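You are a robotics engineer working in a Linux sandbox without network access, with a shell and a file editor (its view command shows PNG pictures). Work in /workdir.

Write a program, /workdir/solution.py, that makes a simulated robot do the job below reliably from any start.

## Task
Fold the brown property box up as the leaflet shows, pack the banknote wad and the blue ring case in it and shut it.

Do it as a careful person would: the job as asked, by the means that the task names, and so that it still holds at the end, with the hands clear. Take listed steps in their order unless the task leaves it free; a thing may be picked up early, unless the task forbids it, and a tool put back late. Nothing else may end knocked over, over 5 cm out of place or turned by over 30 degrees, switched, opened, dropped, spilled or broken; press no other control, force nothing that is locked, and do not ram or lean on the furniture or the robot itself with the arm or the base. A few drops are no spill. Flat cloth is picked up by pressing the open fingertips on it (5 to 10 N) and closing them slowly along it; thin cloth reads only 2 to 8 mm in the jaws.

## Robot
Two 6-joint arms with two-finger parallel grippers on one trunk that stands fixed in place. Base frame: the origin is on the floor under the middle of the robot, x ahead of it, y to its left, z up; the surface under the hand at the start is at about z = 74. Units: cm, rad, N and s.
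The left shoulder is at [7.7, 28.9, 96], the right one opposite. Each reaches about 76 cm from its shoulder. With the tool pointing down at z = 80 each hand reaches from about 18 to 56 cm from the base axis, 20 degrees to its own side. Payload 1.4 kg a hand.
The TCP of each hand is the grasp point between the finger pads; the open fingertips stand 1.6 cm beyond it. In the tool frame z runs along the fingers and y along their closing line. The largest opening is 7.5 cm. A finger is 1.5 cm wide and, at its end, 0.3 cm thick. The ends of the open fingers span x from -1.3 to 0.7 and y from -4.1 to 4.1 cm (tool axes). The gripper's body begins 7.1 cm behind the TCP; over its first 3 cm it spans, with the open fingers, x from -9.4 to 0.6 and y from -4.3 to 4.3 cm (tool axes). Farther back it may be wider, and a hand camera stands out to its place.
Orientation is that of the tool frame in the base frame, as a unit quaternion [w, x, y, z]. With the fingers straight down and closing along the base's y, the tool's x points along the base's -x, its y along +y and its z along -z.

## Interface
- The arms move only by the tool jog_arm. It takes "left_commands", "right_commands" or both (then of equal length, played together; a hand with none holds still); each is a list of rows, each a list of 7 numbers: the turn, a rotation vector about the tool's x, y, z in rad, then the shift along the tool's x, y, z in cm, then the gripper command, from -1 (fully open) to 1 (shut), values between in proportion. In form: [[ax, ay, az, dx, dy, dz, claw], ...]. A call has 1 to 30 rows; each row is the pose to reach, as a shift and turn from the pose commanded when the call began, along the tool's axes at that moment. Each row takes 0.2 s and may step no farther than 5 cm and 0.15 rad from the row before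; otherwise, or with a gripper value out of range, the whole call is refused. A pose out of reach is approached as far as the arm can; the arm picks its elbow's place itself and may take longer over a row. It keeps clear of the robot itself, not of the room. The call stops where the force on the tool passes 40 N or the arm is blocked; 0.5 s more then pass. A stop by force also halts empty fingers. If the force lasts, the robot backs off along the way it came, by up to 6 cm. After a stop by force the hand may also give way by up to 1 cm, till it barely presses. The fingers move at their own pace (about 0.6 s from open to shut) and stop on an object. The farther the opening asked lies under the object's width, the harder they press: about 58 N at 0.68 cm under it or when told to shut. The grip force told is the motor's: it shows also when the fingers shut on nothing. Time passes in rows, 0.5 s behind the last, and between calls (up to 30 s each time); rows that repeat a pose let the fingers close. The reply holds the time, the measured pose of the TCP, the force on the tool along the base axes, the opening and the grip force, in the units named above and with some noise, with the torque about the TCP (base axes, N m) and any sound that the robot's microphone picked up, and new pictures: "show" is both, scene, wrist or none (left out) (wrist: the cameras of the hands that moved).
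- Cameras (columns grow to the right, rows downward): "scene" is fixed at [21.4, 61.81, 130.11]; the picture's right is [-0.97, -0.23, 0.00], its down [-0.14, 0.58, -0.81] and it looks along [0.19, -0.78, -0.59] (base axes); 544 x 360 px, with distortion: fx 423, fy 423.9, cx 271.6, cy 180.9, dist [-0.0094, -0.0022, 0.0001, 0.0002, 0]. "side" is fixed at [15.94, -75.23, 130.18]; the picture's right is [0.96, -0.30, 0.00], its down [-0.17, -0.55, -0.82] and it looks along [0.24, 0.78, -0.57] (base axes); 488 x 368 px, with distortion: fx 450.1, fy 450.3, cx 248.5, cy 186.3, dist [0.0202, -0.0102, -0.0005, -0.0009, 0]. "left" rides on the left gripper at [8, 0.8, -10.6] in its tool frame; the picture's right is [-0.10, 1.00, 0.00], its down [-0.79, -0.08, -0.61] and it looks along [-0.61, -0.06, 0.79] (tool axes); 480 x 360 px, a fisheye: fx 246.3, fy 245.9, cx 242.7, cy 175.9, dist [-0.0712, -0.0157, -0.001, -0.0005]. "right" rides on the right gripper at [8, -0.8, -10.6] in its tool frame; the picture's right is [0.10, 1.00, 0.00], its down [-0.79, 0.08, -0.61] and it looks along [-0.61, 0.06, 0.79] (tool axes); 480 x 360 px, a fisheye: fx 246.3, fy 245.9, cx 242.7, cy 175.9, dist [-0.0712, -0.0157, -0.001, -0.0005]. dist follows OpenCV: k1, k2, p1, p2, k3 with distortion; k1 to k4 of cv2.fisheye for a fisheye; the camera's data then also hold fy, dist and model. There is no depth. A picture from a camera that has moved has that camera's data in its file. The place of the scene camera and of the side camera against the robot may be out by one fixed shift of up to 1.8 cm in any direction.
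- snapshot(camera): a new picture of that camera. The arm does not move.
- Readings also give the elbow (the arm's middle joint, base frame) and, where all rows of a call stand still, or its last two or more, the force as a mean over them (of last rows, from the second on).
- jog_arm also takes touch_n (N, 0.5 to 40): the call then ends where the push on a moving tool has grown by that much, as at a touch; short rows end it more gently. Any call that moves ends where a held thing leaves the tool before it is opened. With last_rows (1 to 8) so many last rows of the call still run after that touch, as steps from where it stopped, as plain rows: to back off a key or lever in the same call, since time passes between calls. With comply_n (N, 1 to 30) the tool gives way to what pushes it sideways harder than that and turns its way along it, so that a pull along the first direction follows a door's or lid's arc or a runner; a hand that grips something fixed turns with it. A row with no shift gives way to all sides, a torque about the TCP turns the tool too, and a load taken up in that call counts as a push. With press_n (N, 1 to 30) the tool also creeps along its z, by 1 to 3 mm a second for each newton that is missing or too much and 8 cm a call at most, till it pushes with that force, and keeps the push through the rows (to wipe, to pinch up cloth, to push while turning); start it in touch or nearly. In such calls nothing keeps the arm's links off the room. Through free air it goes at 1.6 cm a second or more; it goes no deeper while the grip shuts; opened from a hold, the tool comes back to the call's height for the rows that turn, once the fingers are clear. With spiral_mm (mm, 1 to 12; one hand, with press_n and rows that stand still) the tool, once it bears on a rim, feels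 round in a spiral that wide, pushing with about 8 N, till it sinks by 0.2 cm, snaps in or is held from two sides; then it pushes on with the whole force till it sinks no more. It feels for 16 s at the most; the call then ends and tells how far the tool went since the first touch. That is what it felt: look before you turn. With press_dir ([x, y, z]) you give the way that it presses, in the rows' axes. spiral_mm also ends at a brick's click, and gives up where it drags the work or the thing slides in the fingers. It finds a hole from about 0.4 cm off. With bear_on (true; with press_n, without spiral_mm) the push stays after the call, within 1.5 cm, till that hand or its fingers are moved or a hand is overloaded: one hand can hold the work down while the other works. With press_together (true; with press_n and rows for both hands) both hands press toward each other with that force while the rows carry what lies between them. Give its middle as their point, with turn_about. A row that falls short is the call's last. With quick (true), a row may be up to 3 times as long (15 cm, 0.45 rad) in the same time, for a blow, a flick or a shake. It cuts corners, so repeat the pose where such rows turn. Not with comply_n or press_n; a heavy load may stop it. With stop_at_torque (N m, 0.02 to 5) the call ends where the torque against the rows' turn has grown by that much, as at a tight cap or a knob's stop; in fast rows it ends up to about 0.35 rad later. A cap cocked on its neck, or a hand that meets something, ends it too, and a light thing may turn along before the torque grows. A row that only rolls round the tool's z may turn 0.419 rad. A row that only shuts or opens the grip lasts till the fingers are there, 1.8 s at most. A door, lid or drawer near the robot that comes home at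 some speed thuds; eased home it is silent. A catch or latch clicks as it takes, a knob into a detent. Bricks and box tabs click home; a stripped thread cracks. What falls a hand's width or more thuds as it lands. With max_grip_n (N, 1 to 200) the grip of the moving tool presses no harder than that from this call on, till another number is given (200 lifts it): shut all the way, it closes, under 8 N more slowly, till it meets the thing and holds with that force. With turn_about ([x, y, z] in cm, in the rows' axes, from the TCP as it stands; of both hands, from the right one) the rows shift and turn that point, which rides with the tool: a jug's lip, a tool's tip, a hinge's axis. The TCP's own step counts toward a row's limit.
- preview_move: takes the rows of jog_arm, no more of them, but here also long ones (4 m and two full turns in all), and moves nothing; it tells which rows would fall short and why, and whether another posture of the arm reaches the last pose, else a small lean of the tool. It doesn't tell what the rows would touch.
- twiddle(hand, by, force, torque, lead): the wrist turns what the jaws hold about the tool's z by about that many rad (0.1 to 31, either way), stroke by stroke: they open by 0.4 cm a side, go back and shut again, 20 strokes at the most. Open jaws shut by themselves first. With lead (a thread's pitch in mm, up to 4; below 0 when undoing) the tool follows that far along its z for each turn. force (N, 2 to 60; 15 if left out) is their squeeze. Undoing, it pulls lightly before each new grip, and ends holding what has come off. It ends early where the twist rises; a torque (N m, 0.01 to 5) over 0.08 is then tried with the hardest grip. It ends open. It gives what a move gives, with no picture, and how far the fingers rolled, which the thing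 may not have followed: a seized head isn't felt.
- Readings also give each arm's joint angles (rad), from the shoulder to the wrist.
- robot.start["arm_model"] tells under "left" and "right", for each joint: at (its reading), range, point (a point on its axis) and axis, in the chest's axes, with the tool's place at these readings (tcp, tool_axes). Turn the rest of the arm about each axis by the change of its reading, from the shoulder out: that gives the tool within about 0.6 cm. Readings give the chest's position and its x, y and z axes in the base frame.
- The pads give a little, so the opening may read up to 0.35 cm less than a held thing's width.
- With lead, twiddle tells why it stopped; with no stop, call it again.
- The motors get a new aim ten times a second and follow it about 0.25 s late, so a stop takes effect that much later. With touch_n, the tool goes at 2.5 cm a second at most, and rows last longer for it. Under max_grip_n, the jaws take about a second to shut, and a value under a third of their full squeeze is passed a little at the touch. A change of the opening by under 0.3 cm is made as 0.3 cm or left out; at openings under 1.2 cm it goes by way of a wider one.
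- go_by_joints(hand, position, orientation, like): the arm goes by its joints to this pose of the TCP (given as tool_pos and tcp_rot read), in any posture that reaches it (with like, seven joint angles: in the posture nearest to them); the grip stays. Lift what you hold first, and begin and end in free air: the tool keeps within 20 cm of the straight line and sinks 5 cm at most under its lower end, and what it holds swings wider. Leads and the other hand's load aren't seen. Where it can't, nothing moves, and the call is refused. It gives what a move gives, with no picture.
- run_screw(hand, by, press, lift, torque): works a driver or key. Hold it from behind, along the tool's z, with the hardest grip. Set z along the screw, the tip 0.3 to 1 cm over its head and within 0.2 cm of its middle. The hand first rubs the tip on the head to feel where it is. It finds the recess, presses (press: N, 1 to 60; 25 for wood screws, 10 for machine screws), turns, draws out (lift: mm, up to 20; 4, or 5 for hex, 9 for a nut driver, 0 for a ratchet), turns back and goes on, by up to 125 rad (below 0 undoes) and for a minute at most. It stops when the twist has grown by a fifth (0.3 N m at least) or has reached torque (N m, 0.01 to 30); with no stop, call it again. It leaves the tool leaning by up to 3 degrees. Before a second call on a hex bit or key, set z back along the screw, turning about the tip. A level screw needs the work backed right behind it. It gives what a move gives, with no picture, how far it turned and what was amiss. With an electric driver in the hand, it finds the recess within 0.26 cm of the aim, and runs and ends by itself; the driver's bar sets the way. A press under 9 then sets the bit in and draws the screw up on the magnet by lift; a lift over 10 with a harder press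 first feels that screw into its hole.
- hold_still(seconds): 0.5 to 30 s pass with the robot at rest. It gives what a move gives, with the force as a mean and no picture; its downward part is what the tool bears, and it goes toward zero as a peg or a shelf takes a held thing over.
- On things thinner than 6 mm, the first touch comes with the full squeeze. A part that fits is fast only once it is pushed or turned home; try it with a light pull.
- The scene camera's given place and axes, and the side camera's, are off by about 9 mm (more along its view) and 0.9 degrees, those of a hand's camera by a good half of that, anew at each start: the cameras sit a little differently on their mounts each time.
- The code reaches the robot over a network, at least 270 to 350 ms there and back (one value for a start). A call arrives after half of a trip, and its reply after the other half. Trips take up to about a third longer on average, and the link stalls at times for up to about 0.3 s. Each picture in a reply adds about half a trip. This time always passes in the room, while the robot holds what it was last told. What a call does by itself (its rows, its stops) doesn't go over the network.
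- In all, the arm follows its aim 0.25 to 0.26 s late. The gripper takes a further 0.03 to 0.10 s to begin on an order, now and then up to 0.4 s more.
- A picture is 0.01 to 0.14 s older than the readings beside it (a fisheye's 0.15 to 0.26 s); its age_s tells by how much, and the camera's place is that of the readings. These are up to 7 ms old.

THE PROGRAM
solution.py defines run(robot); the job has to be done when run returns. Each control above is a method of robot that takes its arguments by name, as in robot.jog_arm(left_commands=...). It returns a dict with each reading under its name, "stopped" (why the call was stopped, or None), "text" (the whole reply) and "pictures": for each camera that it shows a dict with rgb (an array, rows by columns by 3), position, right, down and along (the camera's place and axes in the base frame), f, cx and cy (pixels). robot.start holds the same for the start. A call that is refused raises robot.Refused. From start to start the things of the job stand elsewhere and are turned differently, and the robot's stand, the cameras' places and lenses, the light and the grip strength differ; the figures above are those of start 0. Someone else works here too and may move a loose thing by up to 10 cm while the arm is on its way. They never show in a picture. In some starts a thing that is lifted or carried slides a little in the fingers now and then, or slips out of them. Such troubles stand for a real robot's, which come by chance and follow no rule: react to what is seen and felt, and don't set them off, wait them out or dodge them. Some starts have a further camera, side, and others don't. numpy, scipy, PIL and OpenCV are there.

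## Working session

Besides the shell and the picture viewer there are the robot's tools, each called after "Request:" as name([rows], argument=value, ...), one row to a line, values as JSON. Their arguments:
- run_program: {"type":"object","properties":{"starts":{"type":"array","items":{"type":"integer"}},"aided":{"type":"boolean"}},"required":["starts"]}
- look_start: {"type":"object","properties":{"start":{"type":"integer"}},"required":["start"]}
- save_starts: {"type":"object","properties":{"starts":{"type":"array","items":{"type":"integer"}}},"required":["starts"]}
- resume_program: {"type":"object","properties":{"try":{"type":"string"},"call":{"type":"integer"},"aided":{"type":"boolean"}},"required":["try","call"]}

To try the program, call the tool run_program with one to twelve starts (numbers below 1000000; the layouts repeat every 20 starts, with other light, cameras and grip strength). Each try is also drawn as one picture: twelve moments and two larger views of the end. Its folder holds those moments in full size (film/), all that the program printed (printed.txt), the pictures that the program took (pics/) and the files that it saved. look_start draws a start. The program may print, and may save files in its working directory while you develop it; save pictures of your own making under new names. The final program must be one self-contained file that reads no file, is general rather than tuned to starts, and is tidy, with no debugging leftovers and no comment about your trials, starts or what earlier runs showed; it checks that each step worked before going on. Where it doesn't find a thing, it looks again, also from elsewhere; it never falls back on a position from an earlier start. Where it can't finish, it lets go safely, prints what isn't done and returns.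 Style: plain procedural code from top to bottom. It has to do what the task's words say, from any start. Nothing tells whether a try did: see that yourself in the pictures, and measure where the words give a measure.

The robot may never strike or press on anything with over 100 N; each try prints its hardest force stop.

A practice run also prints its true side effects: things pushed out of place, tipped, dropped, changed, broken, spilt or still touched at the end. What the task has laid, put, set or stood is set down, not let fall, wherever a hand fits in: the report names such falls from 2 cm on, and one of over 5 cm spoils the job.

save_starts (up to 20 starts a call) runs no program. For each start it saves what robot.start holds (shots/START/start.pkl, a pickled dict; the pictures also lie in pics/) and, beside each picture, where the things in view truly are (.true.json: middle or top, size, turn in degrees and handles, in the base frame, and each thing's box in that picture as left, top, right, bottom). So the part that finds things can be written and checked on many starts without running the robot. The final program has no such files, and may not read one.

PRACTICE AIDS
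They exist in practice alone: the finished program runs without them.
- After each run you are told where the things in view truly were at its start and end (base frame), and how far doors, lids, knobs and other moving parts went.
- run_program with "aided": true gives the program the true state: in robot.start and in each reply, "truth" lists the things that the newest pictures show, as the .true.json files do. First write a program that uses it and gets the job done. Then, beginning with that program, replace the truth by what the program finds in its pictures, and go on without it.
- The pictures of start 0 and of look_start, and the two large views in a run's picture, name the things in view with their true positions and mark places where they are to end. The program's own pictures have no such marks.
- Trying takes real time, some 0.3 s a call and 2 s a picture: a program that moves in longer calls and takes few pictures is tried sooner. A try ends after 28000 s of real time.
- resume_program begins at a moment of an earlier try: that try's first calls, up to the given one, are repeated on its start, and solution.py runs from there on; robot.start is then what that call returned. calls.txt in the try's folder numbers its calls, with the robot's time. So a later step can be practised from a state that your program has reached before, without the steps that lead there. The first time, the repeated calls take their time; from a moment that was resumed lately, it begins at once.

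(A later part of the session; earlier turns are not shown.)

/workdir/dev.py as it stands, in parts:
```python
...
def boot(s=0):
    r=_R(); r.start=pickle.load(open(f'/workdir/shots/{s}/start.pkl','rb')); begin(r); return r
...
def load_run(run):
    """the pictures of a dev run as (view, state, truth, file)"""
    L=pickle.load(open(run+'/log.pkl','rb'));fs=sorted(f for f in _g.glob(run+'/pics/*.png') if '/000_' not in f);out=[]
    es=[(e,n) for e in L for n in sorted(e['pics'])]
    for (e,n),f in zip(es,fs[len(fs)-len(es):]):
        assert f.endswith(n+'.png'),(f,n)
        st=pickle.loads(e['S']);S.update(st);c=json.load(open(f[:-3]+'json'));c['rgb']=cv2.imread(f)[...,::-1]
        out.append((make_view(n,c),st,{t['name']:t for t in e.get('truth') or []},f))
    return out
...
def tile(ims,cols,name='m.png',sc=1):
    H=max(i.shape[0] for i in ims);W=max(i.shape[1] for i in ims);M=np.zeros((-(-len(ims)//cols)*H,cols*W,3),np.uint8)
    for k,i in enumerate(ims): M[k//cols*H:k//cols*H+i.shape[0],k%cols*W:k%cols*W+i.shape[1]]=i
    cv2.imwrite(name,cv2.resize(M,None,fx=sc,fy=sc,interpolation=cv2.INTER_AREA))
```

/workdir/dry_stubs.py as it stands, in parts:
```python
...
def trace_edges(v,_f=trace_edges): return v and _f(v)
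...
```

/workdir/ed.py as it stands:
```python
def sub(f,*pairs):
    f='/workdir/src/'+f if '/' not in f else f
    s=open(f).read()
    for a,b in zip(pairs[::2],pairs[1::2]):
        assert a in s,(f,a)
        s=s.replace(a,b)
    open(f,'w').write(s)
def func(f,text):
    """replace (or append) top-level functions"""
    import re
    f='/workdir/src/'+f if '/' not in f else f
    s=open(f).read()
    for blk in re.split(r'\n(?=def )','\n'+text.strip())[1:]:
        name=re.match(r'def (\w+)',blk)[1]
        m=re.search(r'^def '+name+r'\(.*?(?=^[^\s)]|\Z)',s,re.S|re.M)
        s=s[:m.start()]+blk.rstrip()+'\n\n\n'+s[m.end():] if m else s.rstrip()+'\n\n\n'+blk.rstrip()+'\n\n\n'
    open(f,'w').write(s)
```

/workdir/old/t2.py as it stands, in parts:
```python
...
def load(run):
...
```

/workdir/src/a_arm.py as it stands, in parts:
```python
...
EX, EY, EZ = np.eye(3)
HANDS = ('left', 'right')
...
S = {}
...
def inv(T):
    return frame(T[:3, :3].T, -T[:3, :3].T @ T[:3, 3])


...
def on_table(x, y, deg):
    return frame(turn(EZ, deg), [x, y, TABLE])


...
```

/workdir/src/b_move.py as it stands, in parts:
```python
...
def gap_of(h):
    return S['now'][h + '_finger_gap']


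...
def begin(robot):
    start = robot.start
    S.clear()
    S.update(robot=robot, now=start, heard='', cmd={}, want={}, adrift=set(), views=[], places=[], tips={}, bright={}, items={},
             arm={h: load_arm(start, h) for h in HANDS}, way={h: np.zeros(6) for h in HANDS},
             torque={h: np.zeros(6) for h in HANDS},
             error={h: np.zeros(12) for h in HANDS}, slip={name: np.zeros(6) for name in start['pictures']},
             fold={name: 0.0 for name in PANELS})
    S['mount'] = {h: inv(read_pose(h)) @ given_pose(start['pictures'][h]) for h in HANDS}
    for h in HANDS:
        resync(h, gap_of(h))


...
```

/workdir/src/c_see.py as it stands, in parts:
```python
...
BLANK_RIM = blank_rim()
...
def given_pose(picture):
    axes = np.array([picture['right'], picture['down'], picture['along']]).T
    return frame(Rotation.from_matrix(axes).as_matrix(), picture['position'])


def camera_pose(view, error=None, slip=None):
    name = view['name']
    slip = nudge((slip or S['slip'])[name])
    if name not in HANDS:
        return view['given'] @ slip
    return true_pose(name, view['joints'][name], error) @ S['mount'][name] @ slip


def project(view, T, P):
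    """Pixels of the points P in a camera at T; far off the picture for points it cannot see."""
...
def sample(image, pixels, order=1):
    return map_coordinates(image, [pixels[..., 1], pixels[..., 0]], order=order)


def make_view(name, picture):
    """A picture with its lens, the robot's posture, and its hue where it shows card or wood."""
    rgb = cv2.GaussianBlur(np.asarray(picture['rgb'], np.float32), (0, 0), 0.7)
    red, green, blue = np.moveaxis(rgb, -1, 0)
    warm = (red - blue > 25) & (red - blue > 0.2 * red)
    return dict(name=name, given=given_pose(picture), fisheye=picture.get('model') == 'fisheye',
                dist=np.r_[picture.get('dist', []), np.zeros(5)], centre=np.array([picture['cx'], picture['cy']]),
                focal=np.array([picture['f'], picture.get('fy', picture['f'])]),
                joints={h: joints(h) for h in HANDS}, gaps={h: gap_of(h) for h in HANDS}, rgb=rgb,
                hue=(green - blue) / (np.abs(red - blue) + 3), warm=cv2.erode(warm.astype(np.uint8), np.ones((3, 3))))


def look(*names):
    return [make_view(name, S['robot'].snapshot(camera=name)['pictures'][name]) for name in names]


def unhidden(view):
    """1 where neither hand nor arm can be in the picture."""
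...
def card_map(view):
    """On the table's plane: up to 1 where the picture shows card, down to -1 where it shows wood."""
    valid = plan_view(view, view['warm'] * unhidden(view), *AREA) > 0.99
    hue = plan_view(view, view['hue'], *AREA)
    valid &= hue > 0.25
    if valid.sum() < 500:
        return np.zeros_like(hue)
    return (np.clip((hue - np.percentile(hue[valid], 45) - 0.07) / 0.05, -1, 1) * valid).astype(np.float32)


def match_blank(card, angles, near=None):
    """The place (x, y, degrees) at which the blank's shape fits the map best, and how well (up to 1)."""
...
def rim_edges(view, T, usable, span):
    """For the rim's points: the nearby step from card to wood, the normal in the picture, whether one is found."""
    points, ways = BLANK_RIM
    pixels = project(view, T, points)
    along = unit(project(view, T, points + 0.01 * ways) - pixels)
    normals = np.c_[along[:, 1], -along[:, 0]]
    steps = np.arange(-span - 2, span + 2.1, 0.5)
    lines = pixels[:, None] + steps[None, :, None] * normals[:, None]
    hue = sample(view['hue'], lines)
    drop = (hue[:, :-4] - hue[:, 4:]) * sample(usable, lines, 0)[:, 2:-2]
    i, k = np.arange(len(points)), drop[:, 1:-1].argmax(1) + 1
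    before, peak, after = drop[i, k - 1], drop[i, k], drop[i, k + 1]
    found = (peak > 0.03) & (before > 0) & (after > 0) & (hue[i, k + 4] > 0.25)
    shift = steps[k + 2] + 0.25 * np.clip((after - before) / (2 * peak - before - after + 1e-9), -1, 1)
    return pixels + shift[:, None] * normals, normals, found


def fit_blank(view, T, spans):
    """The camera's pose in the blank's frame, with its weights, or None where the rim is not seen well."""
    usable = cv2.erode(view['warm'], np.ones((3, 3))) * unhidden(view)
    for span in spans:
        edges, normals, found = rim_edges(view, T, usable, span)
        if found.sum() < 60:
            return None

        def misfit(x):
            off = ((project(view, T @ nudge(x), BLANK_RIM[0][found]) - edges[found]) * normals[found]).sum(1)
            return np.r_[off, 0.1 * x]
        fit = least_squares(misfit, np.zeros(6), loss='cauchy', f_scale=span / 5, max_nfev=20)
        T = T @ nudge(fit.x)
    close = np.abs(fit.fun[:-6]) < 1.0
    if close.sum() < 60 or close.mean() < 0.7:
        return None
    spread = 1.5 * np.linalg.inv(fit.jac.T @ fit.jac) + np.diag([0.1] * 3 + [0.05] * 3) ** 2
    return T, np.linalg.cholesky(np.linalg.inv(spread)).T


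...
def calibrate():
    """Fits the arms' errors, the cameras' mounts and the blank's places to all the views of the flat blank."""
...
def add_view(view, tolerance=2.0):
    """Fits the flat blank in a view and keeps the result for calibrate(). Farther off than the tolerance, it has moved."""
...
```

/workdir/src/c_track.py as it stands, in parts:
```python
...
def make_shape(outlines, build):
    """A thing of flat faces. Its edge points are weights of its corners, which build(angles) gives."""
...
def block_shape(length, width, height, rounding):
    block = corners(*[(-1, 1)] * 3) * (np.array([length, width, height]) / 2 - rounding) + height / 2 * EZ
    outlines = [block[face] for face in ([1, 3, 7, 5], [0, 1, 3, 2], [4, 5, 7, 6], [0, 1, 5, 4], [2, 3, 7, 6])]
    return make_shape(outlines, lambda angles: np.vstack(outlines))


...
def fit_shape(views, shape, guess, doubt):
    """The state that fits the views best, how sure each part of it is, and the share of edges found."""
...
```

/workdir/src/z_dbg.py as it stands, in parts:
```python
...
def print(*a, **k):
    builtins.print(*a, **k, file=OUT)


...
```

View /workdir/m.png

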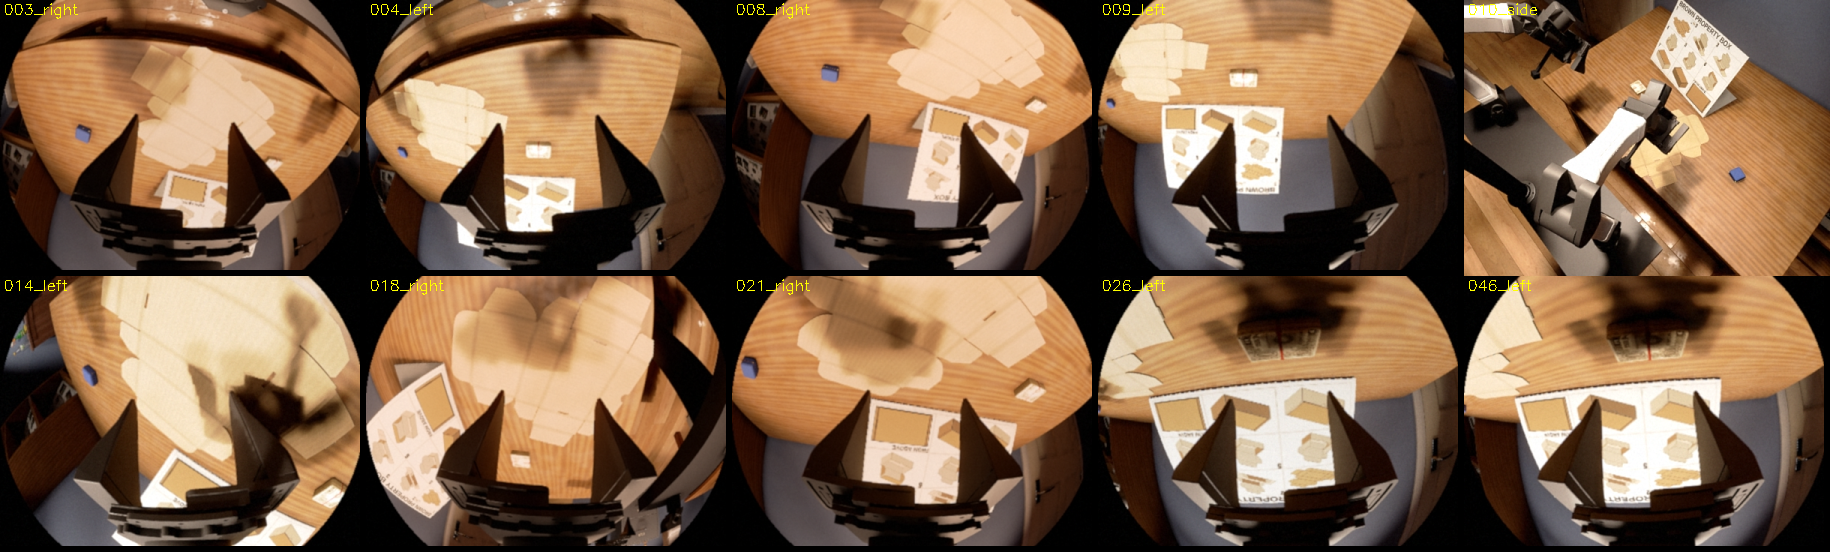

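```bash
cd /workdir && cat > _e.py <<'E'
from ed import *
func('c_see.py','''
def make_view(name, picture):
    """A picture with its lens, the robot's posture, and its hue where it shows card or wood."""
    rgb = cv2.GaussianBlur(np.asarray(picture['rgb'], np.float32), (0, 0), 0.7)
    red, green, blue = np.moveaxis(rgb, -1, 0)
    warm = (red - blue > 25) & (red - blue > 0.17 * red)
    if name not in S['balance']:  # the first picture shows mostly wood, which tells the camera's colour cast
        wood = warm & (red > 0.6 * np.percentile(red, 90))
        S['balance'][name] = np.percentile(((red + blue) / (2 * green + 1))[wood], 55) if wood.sum() > 2000 else 1.0
    green *= S['balance'][name]
    return dict(name=name, given=given_pose(picture), fisheye=picture.get('model') == 'fisheye',
                dist=np.r_[picture.get('dist', []), np.zeros(5)], centre=np.array([picture['cx'], picture['cy']]),
                focal=np.array([picture['f'], picture.get('fy', picture['f'])]),
                joints={h: joints(h) for h in HANDS}, gaps={h: gap_of(h) for h in HANDS}, rgb=rgb,
                hue=(green - blue) / (np.abs(red - blue) + 3), warm=cv2.erode(warm.astype(np.uint8), np.ones((3, 3))))
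''')
sub('b_move.py',"items={},","items={}, balance={},")
E
python3 _e.py; sed -i "s/st=pickle.loads(e\['S'\]);S.update(st);/st=pickle.loads(e['S']);S.update(st);S.setdefault('balance',{});/; s/^    L=pickle.load(open(run+'\/log.pkl','rb'));/    S['balance']={};L=pickle.load(open(run+'\/log.pkl','rb'));/" dev.py
cat > t.py <<'E'
from dev import *
import dev,time
dev.note=lambda *a:None
for s in range(20):
    r=boot(s)
    T={}
    for f in dev._g.glob(f'/workdir/shots/{s}/pics/*.true.json'):
        for t in json.load(open(f))['things']: T[t['name']]=t
    views=[make_view(n,p) for n,p in r.start['pictures'].items()]
    b=T['brown property box'];S['places']=[np.r_[b['centre'][:2],b['yaw']+90.]]
    out=f'{s:2d}'
    for v in views:
        ok=add_view(v,9);Tc=S['views'][-1]['fit'] if ok else inv(on_table(*S['places'][0]))@camera_pose(v)
        P,W=BLANK_RIM;N=np.cross(EZ,W);a,b=project(v,Tc,P-N*(.7 if ok else 2)),project(v,Tc,P+N*(.7 if ok else 2));u=unhidden(v)
        m=(sample(u,a,0)*sample(u,b,0))>0
        d=sample(v['hue'],a)[m]-sample(v['hue'],b)[m]
        out+=f" | {v['name'][:2]} {S['balance'][v['name']]:.2f} {'ok' if ok else '--'} {np.percentile(d,[20,50]) if m.any() else ''} w{sample(v['warm'],a,0)[m].mean():.1f} n{m.sum()}"
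    print(out)
E
python3 t.py
```

```text
 0 | sc 1.01 ok [0.09 0.15] w1.0 n278 | ri 1.00 ok [0.07 0.12] w1.0 n282 | le 1.01 ok [0.11 0.16] w1.0 n283 | si 0.99 ok [0.08 0.17] w1.0 n310
 1 | sc 1.00 -- [0.16 0.28] w0.4 n142 | ri 0.98 -- [-0.07 -0.  ] w0.9 n260 | le 1.00 ok [0.06 0.08] w0.7 n310 | si 1.00 ok [0.1  0.13] w1.0 n261
 2 | sc 1.02 ok [0.17 0.18] w1.0 n310 | ri 1.04 -- [-0.01  0.01] w1.0 n203 | le 1.01 ok [0.09 0.13] w0.8 n310 | si 1.01 ok [0.15 0.17] w1.0 n270
 3 | sc 0.98 ok [0.12 0.19] w1.0 n310 | ri 0.99 ok [0.08 0.13] w1.0 n281 | le 1.01 ok [0.06 0.1 ] w1.0 n263 | si 1.00 ok [0.08 0.15] w1.0 n250
 4 | sc 1.01 ok [0.1  0.15] w1.0 n180 | ri 1.02 ok [0.06 0.11] w1.0 n279 | le 0.99 -- [0.13 0.18] w0.3 n256 | si 0.99 ok [0.13 0.18] w1.0 n310
 5 | sc 1.01 ok [0.05 0.12] w0.8 n283 | ri 0.99 ok [0.06 0.11] w0.8 n251 | le 1.00 ok [0.09 0.12] w1.0 n224 | si 1.00 ok [0.04 0.08] w0.9 n310
 6 | sc 1.01 ok [0.14 0.16] w1.0 n310 | ri 1.01 ok [0.09 0.14] w0.9 n245 | le 1.00 ok [0.17 0.21] w1.0 n310 | si 0.99 ok [0.06 0.07] w1.0 n257
 7 | sc 1.02 ok [0.13 0.16] w1.0 n310 | ri 1.03 ok [0.08 0.13] w1.0 n276 | le 1.02 ok [0.1  0.13] w1.0 n150 | si 1.02 ok [0.1  0.13] w1.0 n226
 8 | sc 1.00 ok [0.11 0.14] w1.0 n284 | ri 0.99 ok [0.06 0.1 ] w1.0 n209 | le 1.00 ok [0.08 0.11] w1.0 n261 | si 0.98 ok [0.1  0.13] w1.0 n250
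 9 | sc 1.05 ok [0.08 0.16] w1.0 n290 | ri 1.01 ok [0.06 0.09] w1.0 n301 | le 1.00 ok [0.12 0.22] w0.9 n269 | si 1.02 ok [0.07 0.16] w1.0 n310
10 | sc 1.04 ok [0.12 0.14] w1.0 n232 | ri 1.00 ok [0.09 0.14] w1.0 n293 | le 1.00 ok [0.07 0.09] w1.0 n310 | si 1.00 ok [0.14 0.15] w1.0 n310
11 | sc 1.00 ok [0.06 0.15] w1.0 n296 | ri 1.03 ok [0.05 0.22] w1.0 n310 | le 0.98 -- [-0.03  0.01] w0.6 n256 | si 1.01 ok [0.07 0.14] w1.0 n310
12 | sc 1.03 ok [0.06 0.12] w1.0 n234 | ri 1.04 ok [0.06 0.16] w1.0 n230 | le 1.03 ok [0.08 0.19] w1.0 n245 | si 1.03 ok [0.07 0.15] w1.0 n310
13 | sc 1.00 ok [0.05 0.14] w1.0 n221 | ri 0.97 ok [0.08 0.11] w1.0 n236 | le 0.97 ok [-0.02  0.02] w1.0 n279 | si 1.01 -- [-0.02  0.  ] w1.0 n205
14 | sc 0.99 ok [0.12 0.15] w1.0 n243 | ri 1.00 ok [0.1  0.15] w1.0 n215 | le 0.99 ok [0.07 0.11] w0.9 n302 | si 1.01 ok [0.14 0.16] w1.0 n310
15 | sc 1.01 ok [0.08 0.1 ] w1.0 n310 | ri 1.03 ok [0.13 0.15] w1.0 n272 | le 0.97 ok [0.09 0.13] w1.0 n310 | si 1.00 ok [0.09 0.11] w1.0 n244
16 | sc 1.01 ok [0.14 0.16] w1.0 n310 | ri 1.01 ok [0.04 0.06] w1.0 n209 | le 1.00 -- [0.   0.02] w1.0 n255 | si 1.02 ok [0.1  0.11] w1.0 n149
17 | sc 0.99 ok [0.15 0.17] w1.0 n310 | ri 1.01 ok [0.08 0.13] w1.0 n242 | le 1.01 ok [0.03 0.05] w1.0 n252 | si 1.02 ok [0.14 0.16] w1.0 n204
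18 | sc 1.01 ok [0.11 0.16] w1.0 n310 | ri 1.02 ok [0.11 0.17] w1.0 n267 | le 1.01 ok [0.09 0.14] w1.0 n263 | si 1.02 ok [0.13 0.17] w1.0 n249
19 | sc 1.01 ok [0.12 0.16] w1.0 n310 | ri 0.98 ok [0.08 0.1 ] w1.0 n275 | le 1.02 ok [0.07 0.11] w1.0 n310 | si 0.99 ok [0.14 0.19] w1.0 n162
```

```bash
cd /workdir && cat > t.py <<'E'
from dev import *
import dev,time
dev.note=lambda *a:None
ims=[]
for s,n in ((1,'right'),(2,'right'),(11,'left'),(13,'side'),(16,'left'),(4,'left'),(1,'scene'),(0,'left')):
    r=boot(s)
    T={}
    for f in dev._g.glob(f'/workdir/shots/{s}/pics/*.true.json'):
        for t in json.load(open(f))['things']: T[t['name']]=t
    v=make_view(n,r.start['pictures'][n])
    b=T['brown property box'];Tc=inv(on_table(*b['centre'][:2],b['yaw']+90.))@camera_pose(v)
    P,W=BLANK_RIM;N=np.cross(EZ,W);a,b=project(v,Tc,P-N*2),project(v,Tc,P+N*2);u=unhidden(v);m=(sample(u,a,0)*sample(u,b,0))>0
    print(s,n,*[np.array([np.median(sample(v['rgb'][...,c],p)[m]) for c in range(3)]).round() for p in (a,b)],np.percentile(r.start['pictures'][n]['rgb'],99.8,axis=(0,1)))
    ims.append(r.start['pictures'][n]['rgb'][...,::-1])
tile(ims,4,sc=.7)
E
python3 t.py
```

```text
1 right [224. 201. 176.] [206. 162. 110.] [246. 242. 238.]
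2 right [234. 183. 117.] [229. 173. 105.] [255. 237. 220.]
11 left [252. 219. 175.] [249. 202. 144.] [255. 255. 255.]
13 side [240. 220. 190.] [223. 185. 131.] [255. 247. 240.]
16 left [229. 206. 170.] [207. 161. 105.] [244. 228. 217.]
4 left [255. 247. 227.] [239. 192. 138.] [255. 255. 255.]
1 scene [254. 248. 205.] [241. 187. 128.] [255. 255. 255.]
0 left [247. 214. 156.] [224. 166. 109.] [255. 255. 255.]
```

View /workdir/m.png

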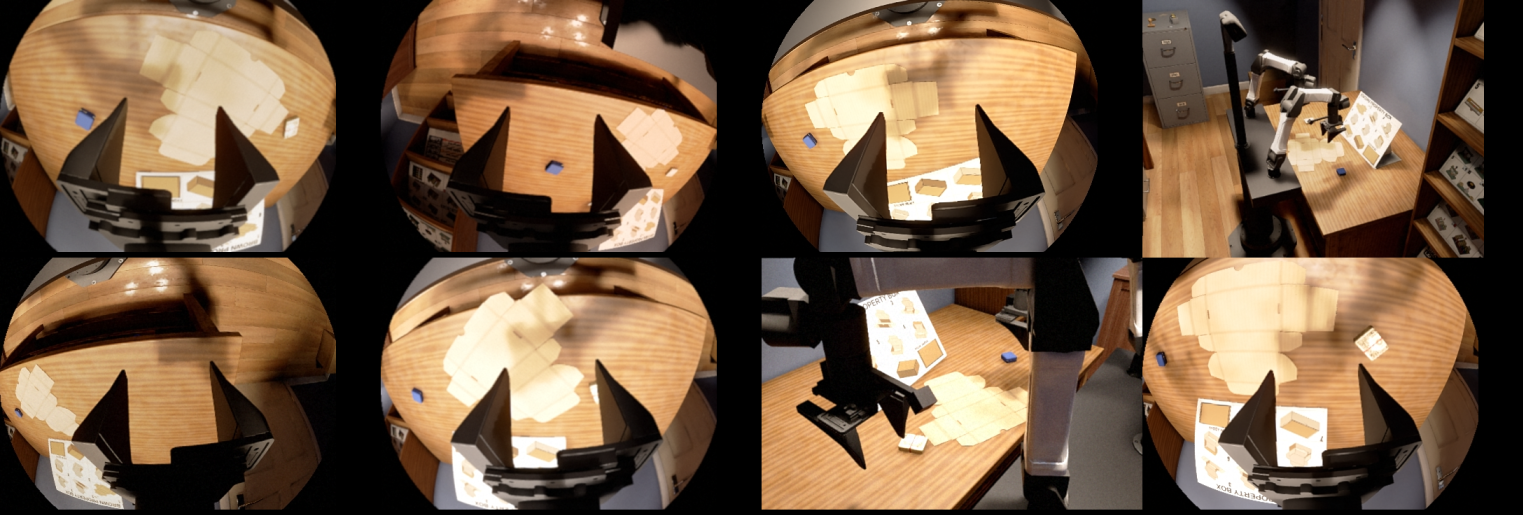

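```bash
cd /workdir && cat > t.py <<'E'
from dev import *
import dev,time,glob
dev.note=lambda *a:None
n=0;sc=[]
for s in range(20):
    r=boot(s)
    T={}
    for f in glob.glob(f'/workdir/shots/{s}/pics/*.true.json'):
        for t in json.load(open(f))['things']: T[t['name']]=t
    views=[make_view(n,p) for n,p in r.start['pictures'].items()]
    b=T['brown property box'];S['places']=[np.r_[b['centre'][:2],b['yaw']+90.]]
    cards = np.array([card_map(view) for view in views])
    score, place = match_blank(cards.sum(0) / np.maximum((cards != 0).sum(0), 1).astype(np.float32), range(-180, 180, 5))
    sc.append(score if np.abs(place-S['places'][0]).max()<6 else -score)
    n+=sum(add_view(v,9) for v in views)
print(n,np.array(sc))
for s in (2,5,15):
    L=load_run(f'runs/064_start{s}');ok=0;views=[]
    for v,st,T,f in L:
        S.update(st,views=views,bright={});last=L[-1][1]
        S.update(error=last['error'],slip=last['slip'],places=last['places'][:max(1,len(st['places']))])
        ok+=add_view(v)
    S['tips']=last['tips'];dev.note=print;print(s,ok,len(L),end=' ');calibrate();dev.note=lambda *a:None
E
cat > _e.py <<'E'
from ed import *
sub('c_see.py',"""    if name not in S['balance']:  # the first picture shows mostly wood, which tells the camera's colour cast
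        wood = warm & (red > 0.6 * np.percentile(red, 90))
        S['balance'][name] = np.percentile(((red + blue) / (2 * green + 1))[wood], 55) if wood.sum() > 2000 else 1.0
    green *= S['balance'][name]
""","")
sub('b_move.py'," balance={},","")
E
python3 _e.py; python3 t.py
cat > _e.py <<'E'
from ed import *
sub('c_see.py',"hue=(green - blue) / (np.abs(red - blue) + 3)","hue=(green - blue / 2) / (np.abs(red - blue / 2) + 3)",
"and its hue where it shows card or wood","its hue (higher on card than on wood) and where that is warm",
"valid &= hue > 0.25","valid &= hue > 0.4","(hue[i, k + 4] > 0.25)","(hue[i, k + 4] > 0.35)",
"usable = cv2.erode(view['warm'], np.ones((3, 3))) * unhidden(view)","red, _, blue = np.moveaxis(view['rgb'], -1, 0)\n    usable = cv2.erode(((red > 35) & (red > blue + 10)).astype(np.uint8), np.ones((5, 5))) * unhidden(view)")
E
python3 _e.py; python3 t.py
```

```text
73 [0.77 0.52 0.59 0.67 0.68 0.62 0.65 0.74 0.63 0.58 0.74 0.67 0.65 0.45 0.74 0.65 0.53 0.58 0.76 0.8 ]
2 17 23 calibrate 17 0.8514053567214801 [ 42.59 -11.74 -24.78] {'right': 2, 'left': 2}
5 37 38 calibrate 37 0.7621596253275398 [29.22  5.42  2.64] {'right': 1, 'left': 2}
15 34 34 calibrate 34 0.7694282018152375 [27.63  5.7   1.81] {'right': 1, 'left': 2}
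75 [0.72 0.58 0.65 0.58 0.63 0.58 0.64 0.69 0.55 0.56 0.69 0.58 0.66 0.48 0.68 0.62 0.57 0.59 0.71 0.71]
2 23 23 calibrate 23 0.7102989767237978 [ 42.5  -11.74 -24.77] {'right': 2, 'left': 2}
5 37 38 calibrate 37 0.754846579953434 [29.1   5.48  2.72] {'right': 1, 'left': 2}
15 34 34 calibrate 34 0.7402116941925568 [27.52  5.65  1.92] {'right': 1, 'left': 2}
```

```bash
cd /workdir && cat > t.py <<'E'
from dev import *
import dev,time,glob
dev.note=lambda *a:None
D=[]
for s in range(20):
    r=boot(s)
    T={}
    for f in glob.glob(f'/workdir/shots/{s}/pics/*.true.json'):
        for t in json.load(open(f))['things']: T[t['name']]=t
    views=[make_view(n,p) for n,p in r.start['pictures'].items()]
    b=T['brown property box'];S['places']=[np.r_[b['centre'][:2],b['yaw']+90.]]
    [add_view(v,9) for v in views];calibrate();t=T['blue ring case']
    D+=[(trace_edges(v),np.r_[t['centre'][:2],t['yaw']]) for v in views if v['name']=='right']
for run in ('064_start5','064_start15','064_start2','054_start13'):
    for v,st,T,f in load_run('runs/'+run):
        t=T.get('blue ring case');S.update(st)
        if t and v['name']=='right' and np.linalg.norm(camera_pose(v)[:3,3]-t['centre'])<25 and t['centre'][2]<76: D.append((trace_edges(v),np.r_[t['centre'][:2],t['yaw']]))
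print(len(D))
def octo(a,c,z0,z1,cut):
    ring=[(a,c),(a,-c),(c,-a),(-c,-a),(-a,-c),(-a,c),(-c,a),(c,a)];top=np.c_[ring,[z1]*8];bot=np.c_[ring,[z0]*8]
    outl=[top]+[np.array([top[i],top[(i+1)%8],bot[(i+1)%8],bot[i]]) for i in range(8)]
    sh=make_shape(outl,lambda x:np.vstack(outl));k=np.abs((sh['ways']@np.vstack(outl))[:,2])<.1
    return dict(sh,**{n:sh[n][k] for n in('points','ways','owners','seams')})
def mid(r,lim):
    sh=block_shape(4.6,4.6,2.4,r);k=np.abs(sh['points']@sh['build'](0))[:,:2].min(1)<lim
    return dict(sh,**{n:sh[n][k] for n in('points','ways','owners','seams')})
for n,sh in dict(b15=block_shape(4.6,4.6,2.4,.15),m0=mid(0,1.7),m1=mid(.1,1.7),m2=mid(.2,1.7),o=octo(2.2,1.6,.2,2.25,0),o2=octo(2.3,1.7,.4,2.1,0),o3=octo(2.3,1.7,.3,1.9,0)).items():
    R=np.array([np.r_[x[:2]-t[:2],(x[2]-t[2]+45)%90-45,q] for v,t in D for x,sd,q in [fit_shape([v],sh,np.r_[t[:2],0],np.array([.8,.8,90]))]])
    print(n,np.abs(R).mean(0),R[:,2].round().astype(int),R[20:,3])
v,t=D[20];p=project(v,v['pose'],np.r_[t[:2],75]).astype(int);v2,t2=D[22];p2=project(v2,v2['pose'],np.r_[t2[:2],75]).astype(int)
tile([w['rgb'][max(0,q[1]-60):q[1]+60,q[0]-60:q[0]+60,::-1].astype(np.uint8) for w,q in((v,p),(v2,p2))],2,sc=3)
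E
python3 t.py
```

```text
29
b15 [0.42 0.47 8.07 0.59] [ 1 -4 20 -1 25  2  3 -3 24  6 33 -1 -5 -1  3 -3 21  4  0 -2 -1 -1 -8  0 -1 20 11 15 17] [0.66 0.68 0.   0.61 0.61 0.35 0.24 0.4  0.28]
m0 [0.42 0.42 6.18 0.57] [ 0 -3 10  0 25  1  2 -4 24  2 34  0 -3  1  2  0 13  3 -3  2 -7  1 -8  0  1 -2  2 16 -9] [0.75 0.84 0.   0.58 0.66 0.3  0.17 0.3  0.35]
m1 [0.38 0.45 7.58 0.62] [  1  -4   3  -1  25   0   3  -2  24  17 -45   1  -1   1  -1   1   9   4   1   1  -2  -1  -8   0   0  22   8  20 -16] [0.81 0.75 0.   0.77 0.72 0.25 0.17 0.39 0.41]
m2 [0.38 0.45 8.14 0.62] [  1  -2   3   0  25  -1   3   2  24   8 -36   2  -1   0   0  -2   9   4   0   2 -13  -1  -8   2  -2  21  23  18 -23] [0.56 0.69 0.   0.78 0.69 0.38 0.2  0.43 0.31]
o [0.39 0.44 8.17 0.6 ] [  1  -3   3  -1  25   0   2  -3  24   2  45   1   0   1   0   0  34   4  -1   2  -9  -1  -8   0   0  21   7  19 -16] [0.64 0.7  0.   0.74 0.62 0.32 0.15 0.31 0.36]
o2 [0.34 0.4  6.95 0.63] [ 2 -3  4 -1 25  0  2 -4 24  9 42  0  0  1  1  0 19  3 -1  1 -4 -1 -8 -1  2 20  3 18 -2] [0.82 0.8  0.   0.84 0.65 0.31 0.15 0.3  0.28]
o3 [0.33 0.42 6.51 0.62] [  1  -3   3  -1  25   0   2  -4  24   7 -45   0   0   1   1   0  19   3  -1   1  -3  -1  -8   0   0  22   5   6  -2] [0.84 0.81 0.   0.84 0.65 0.26 0.15 0.22 0.2 ]
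```

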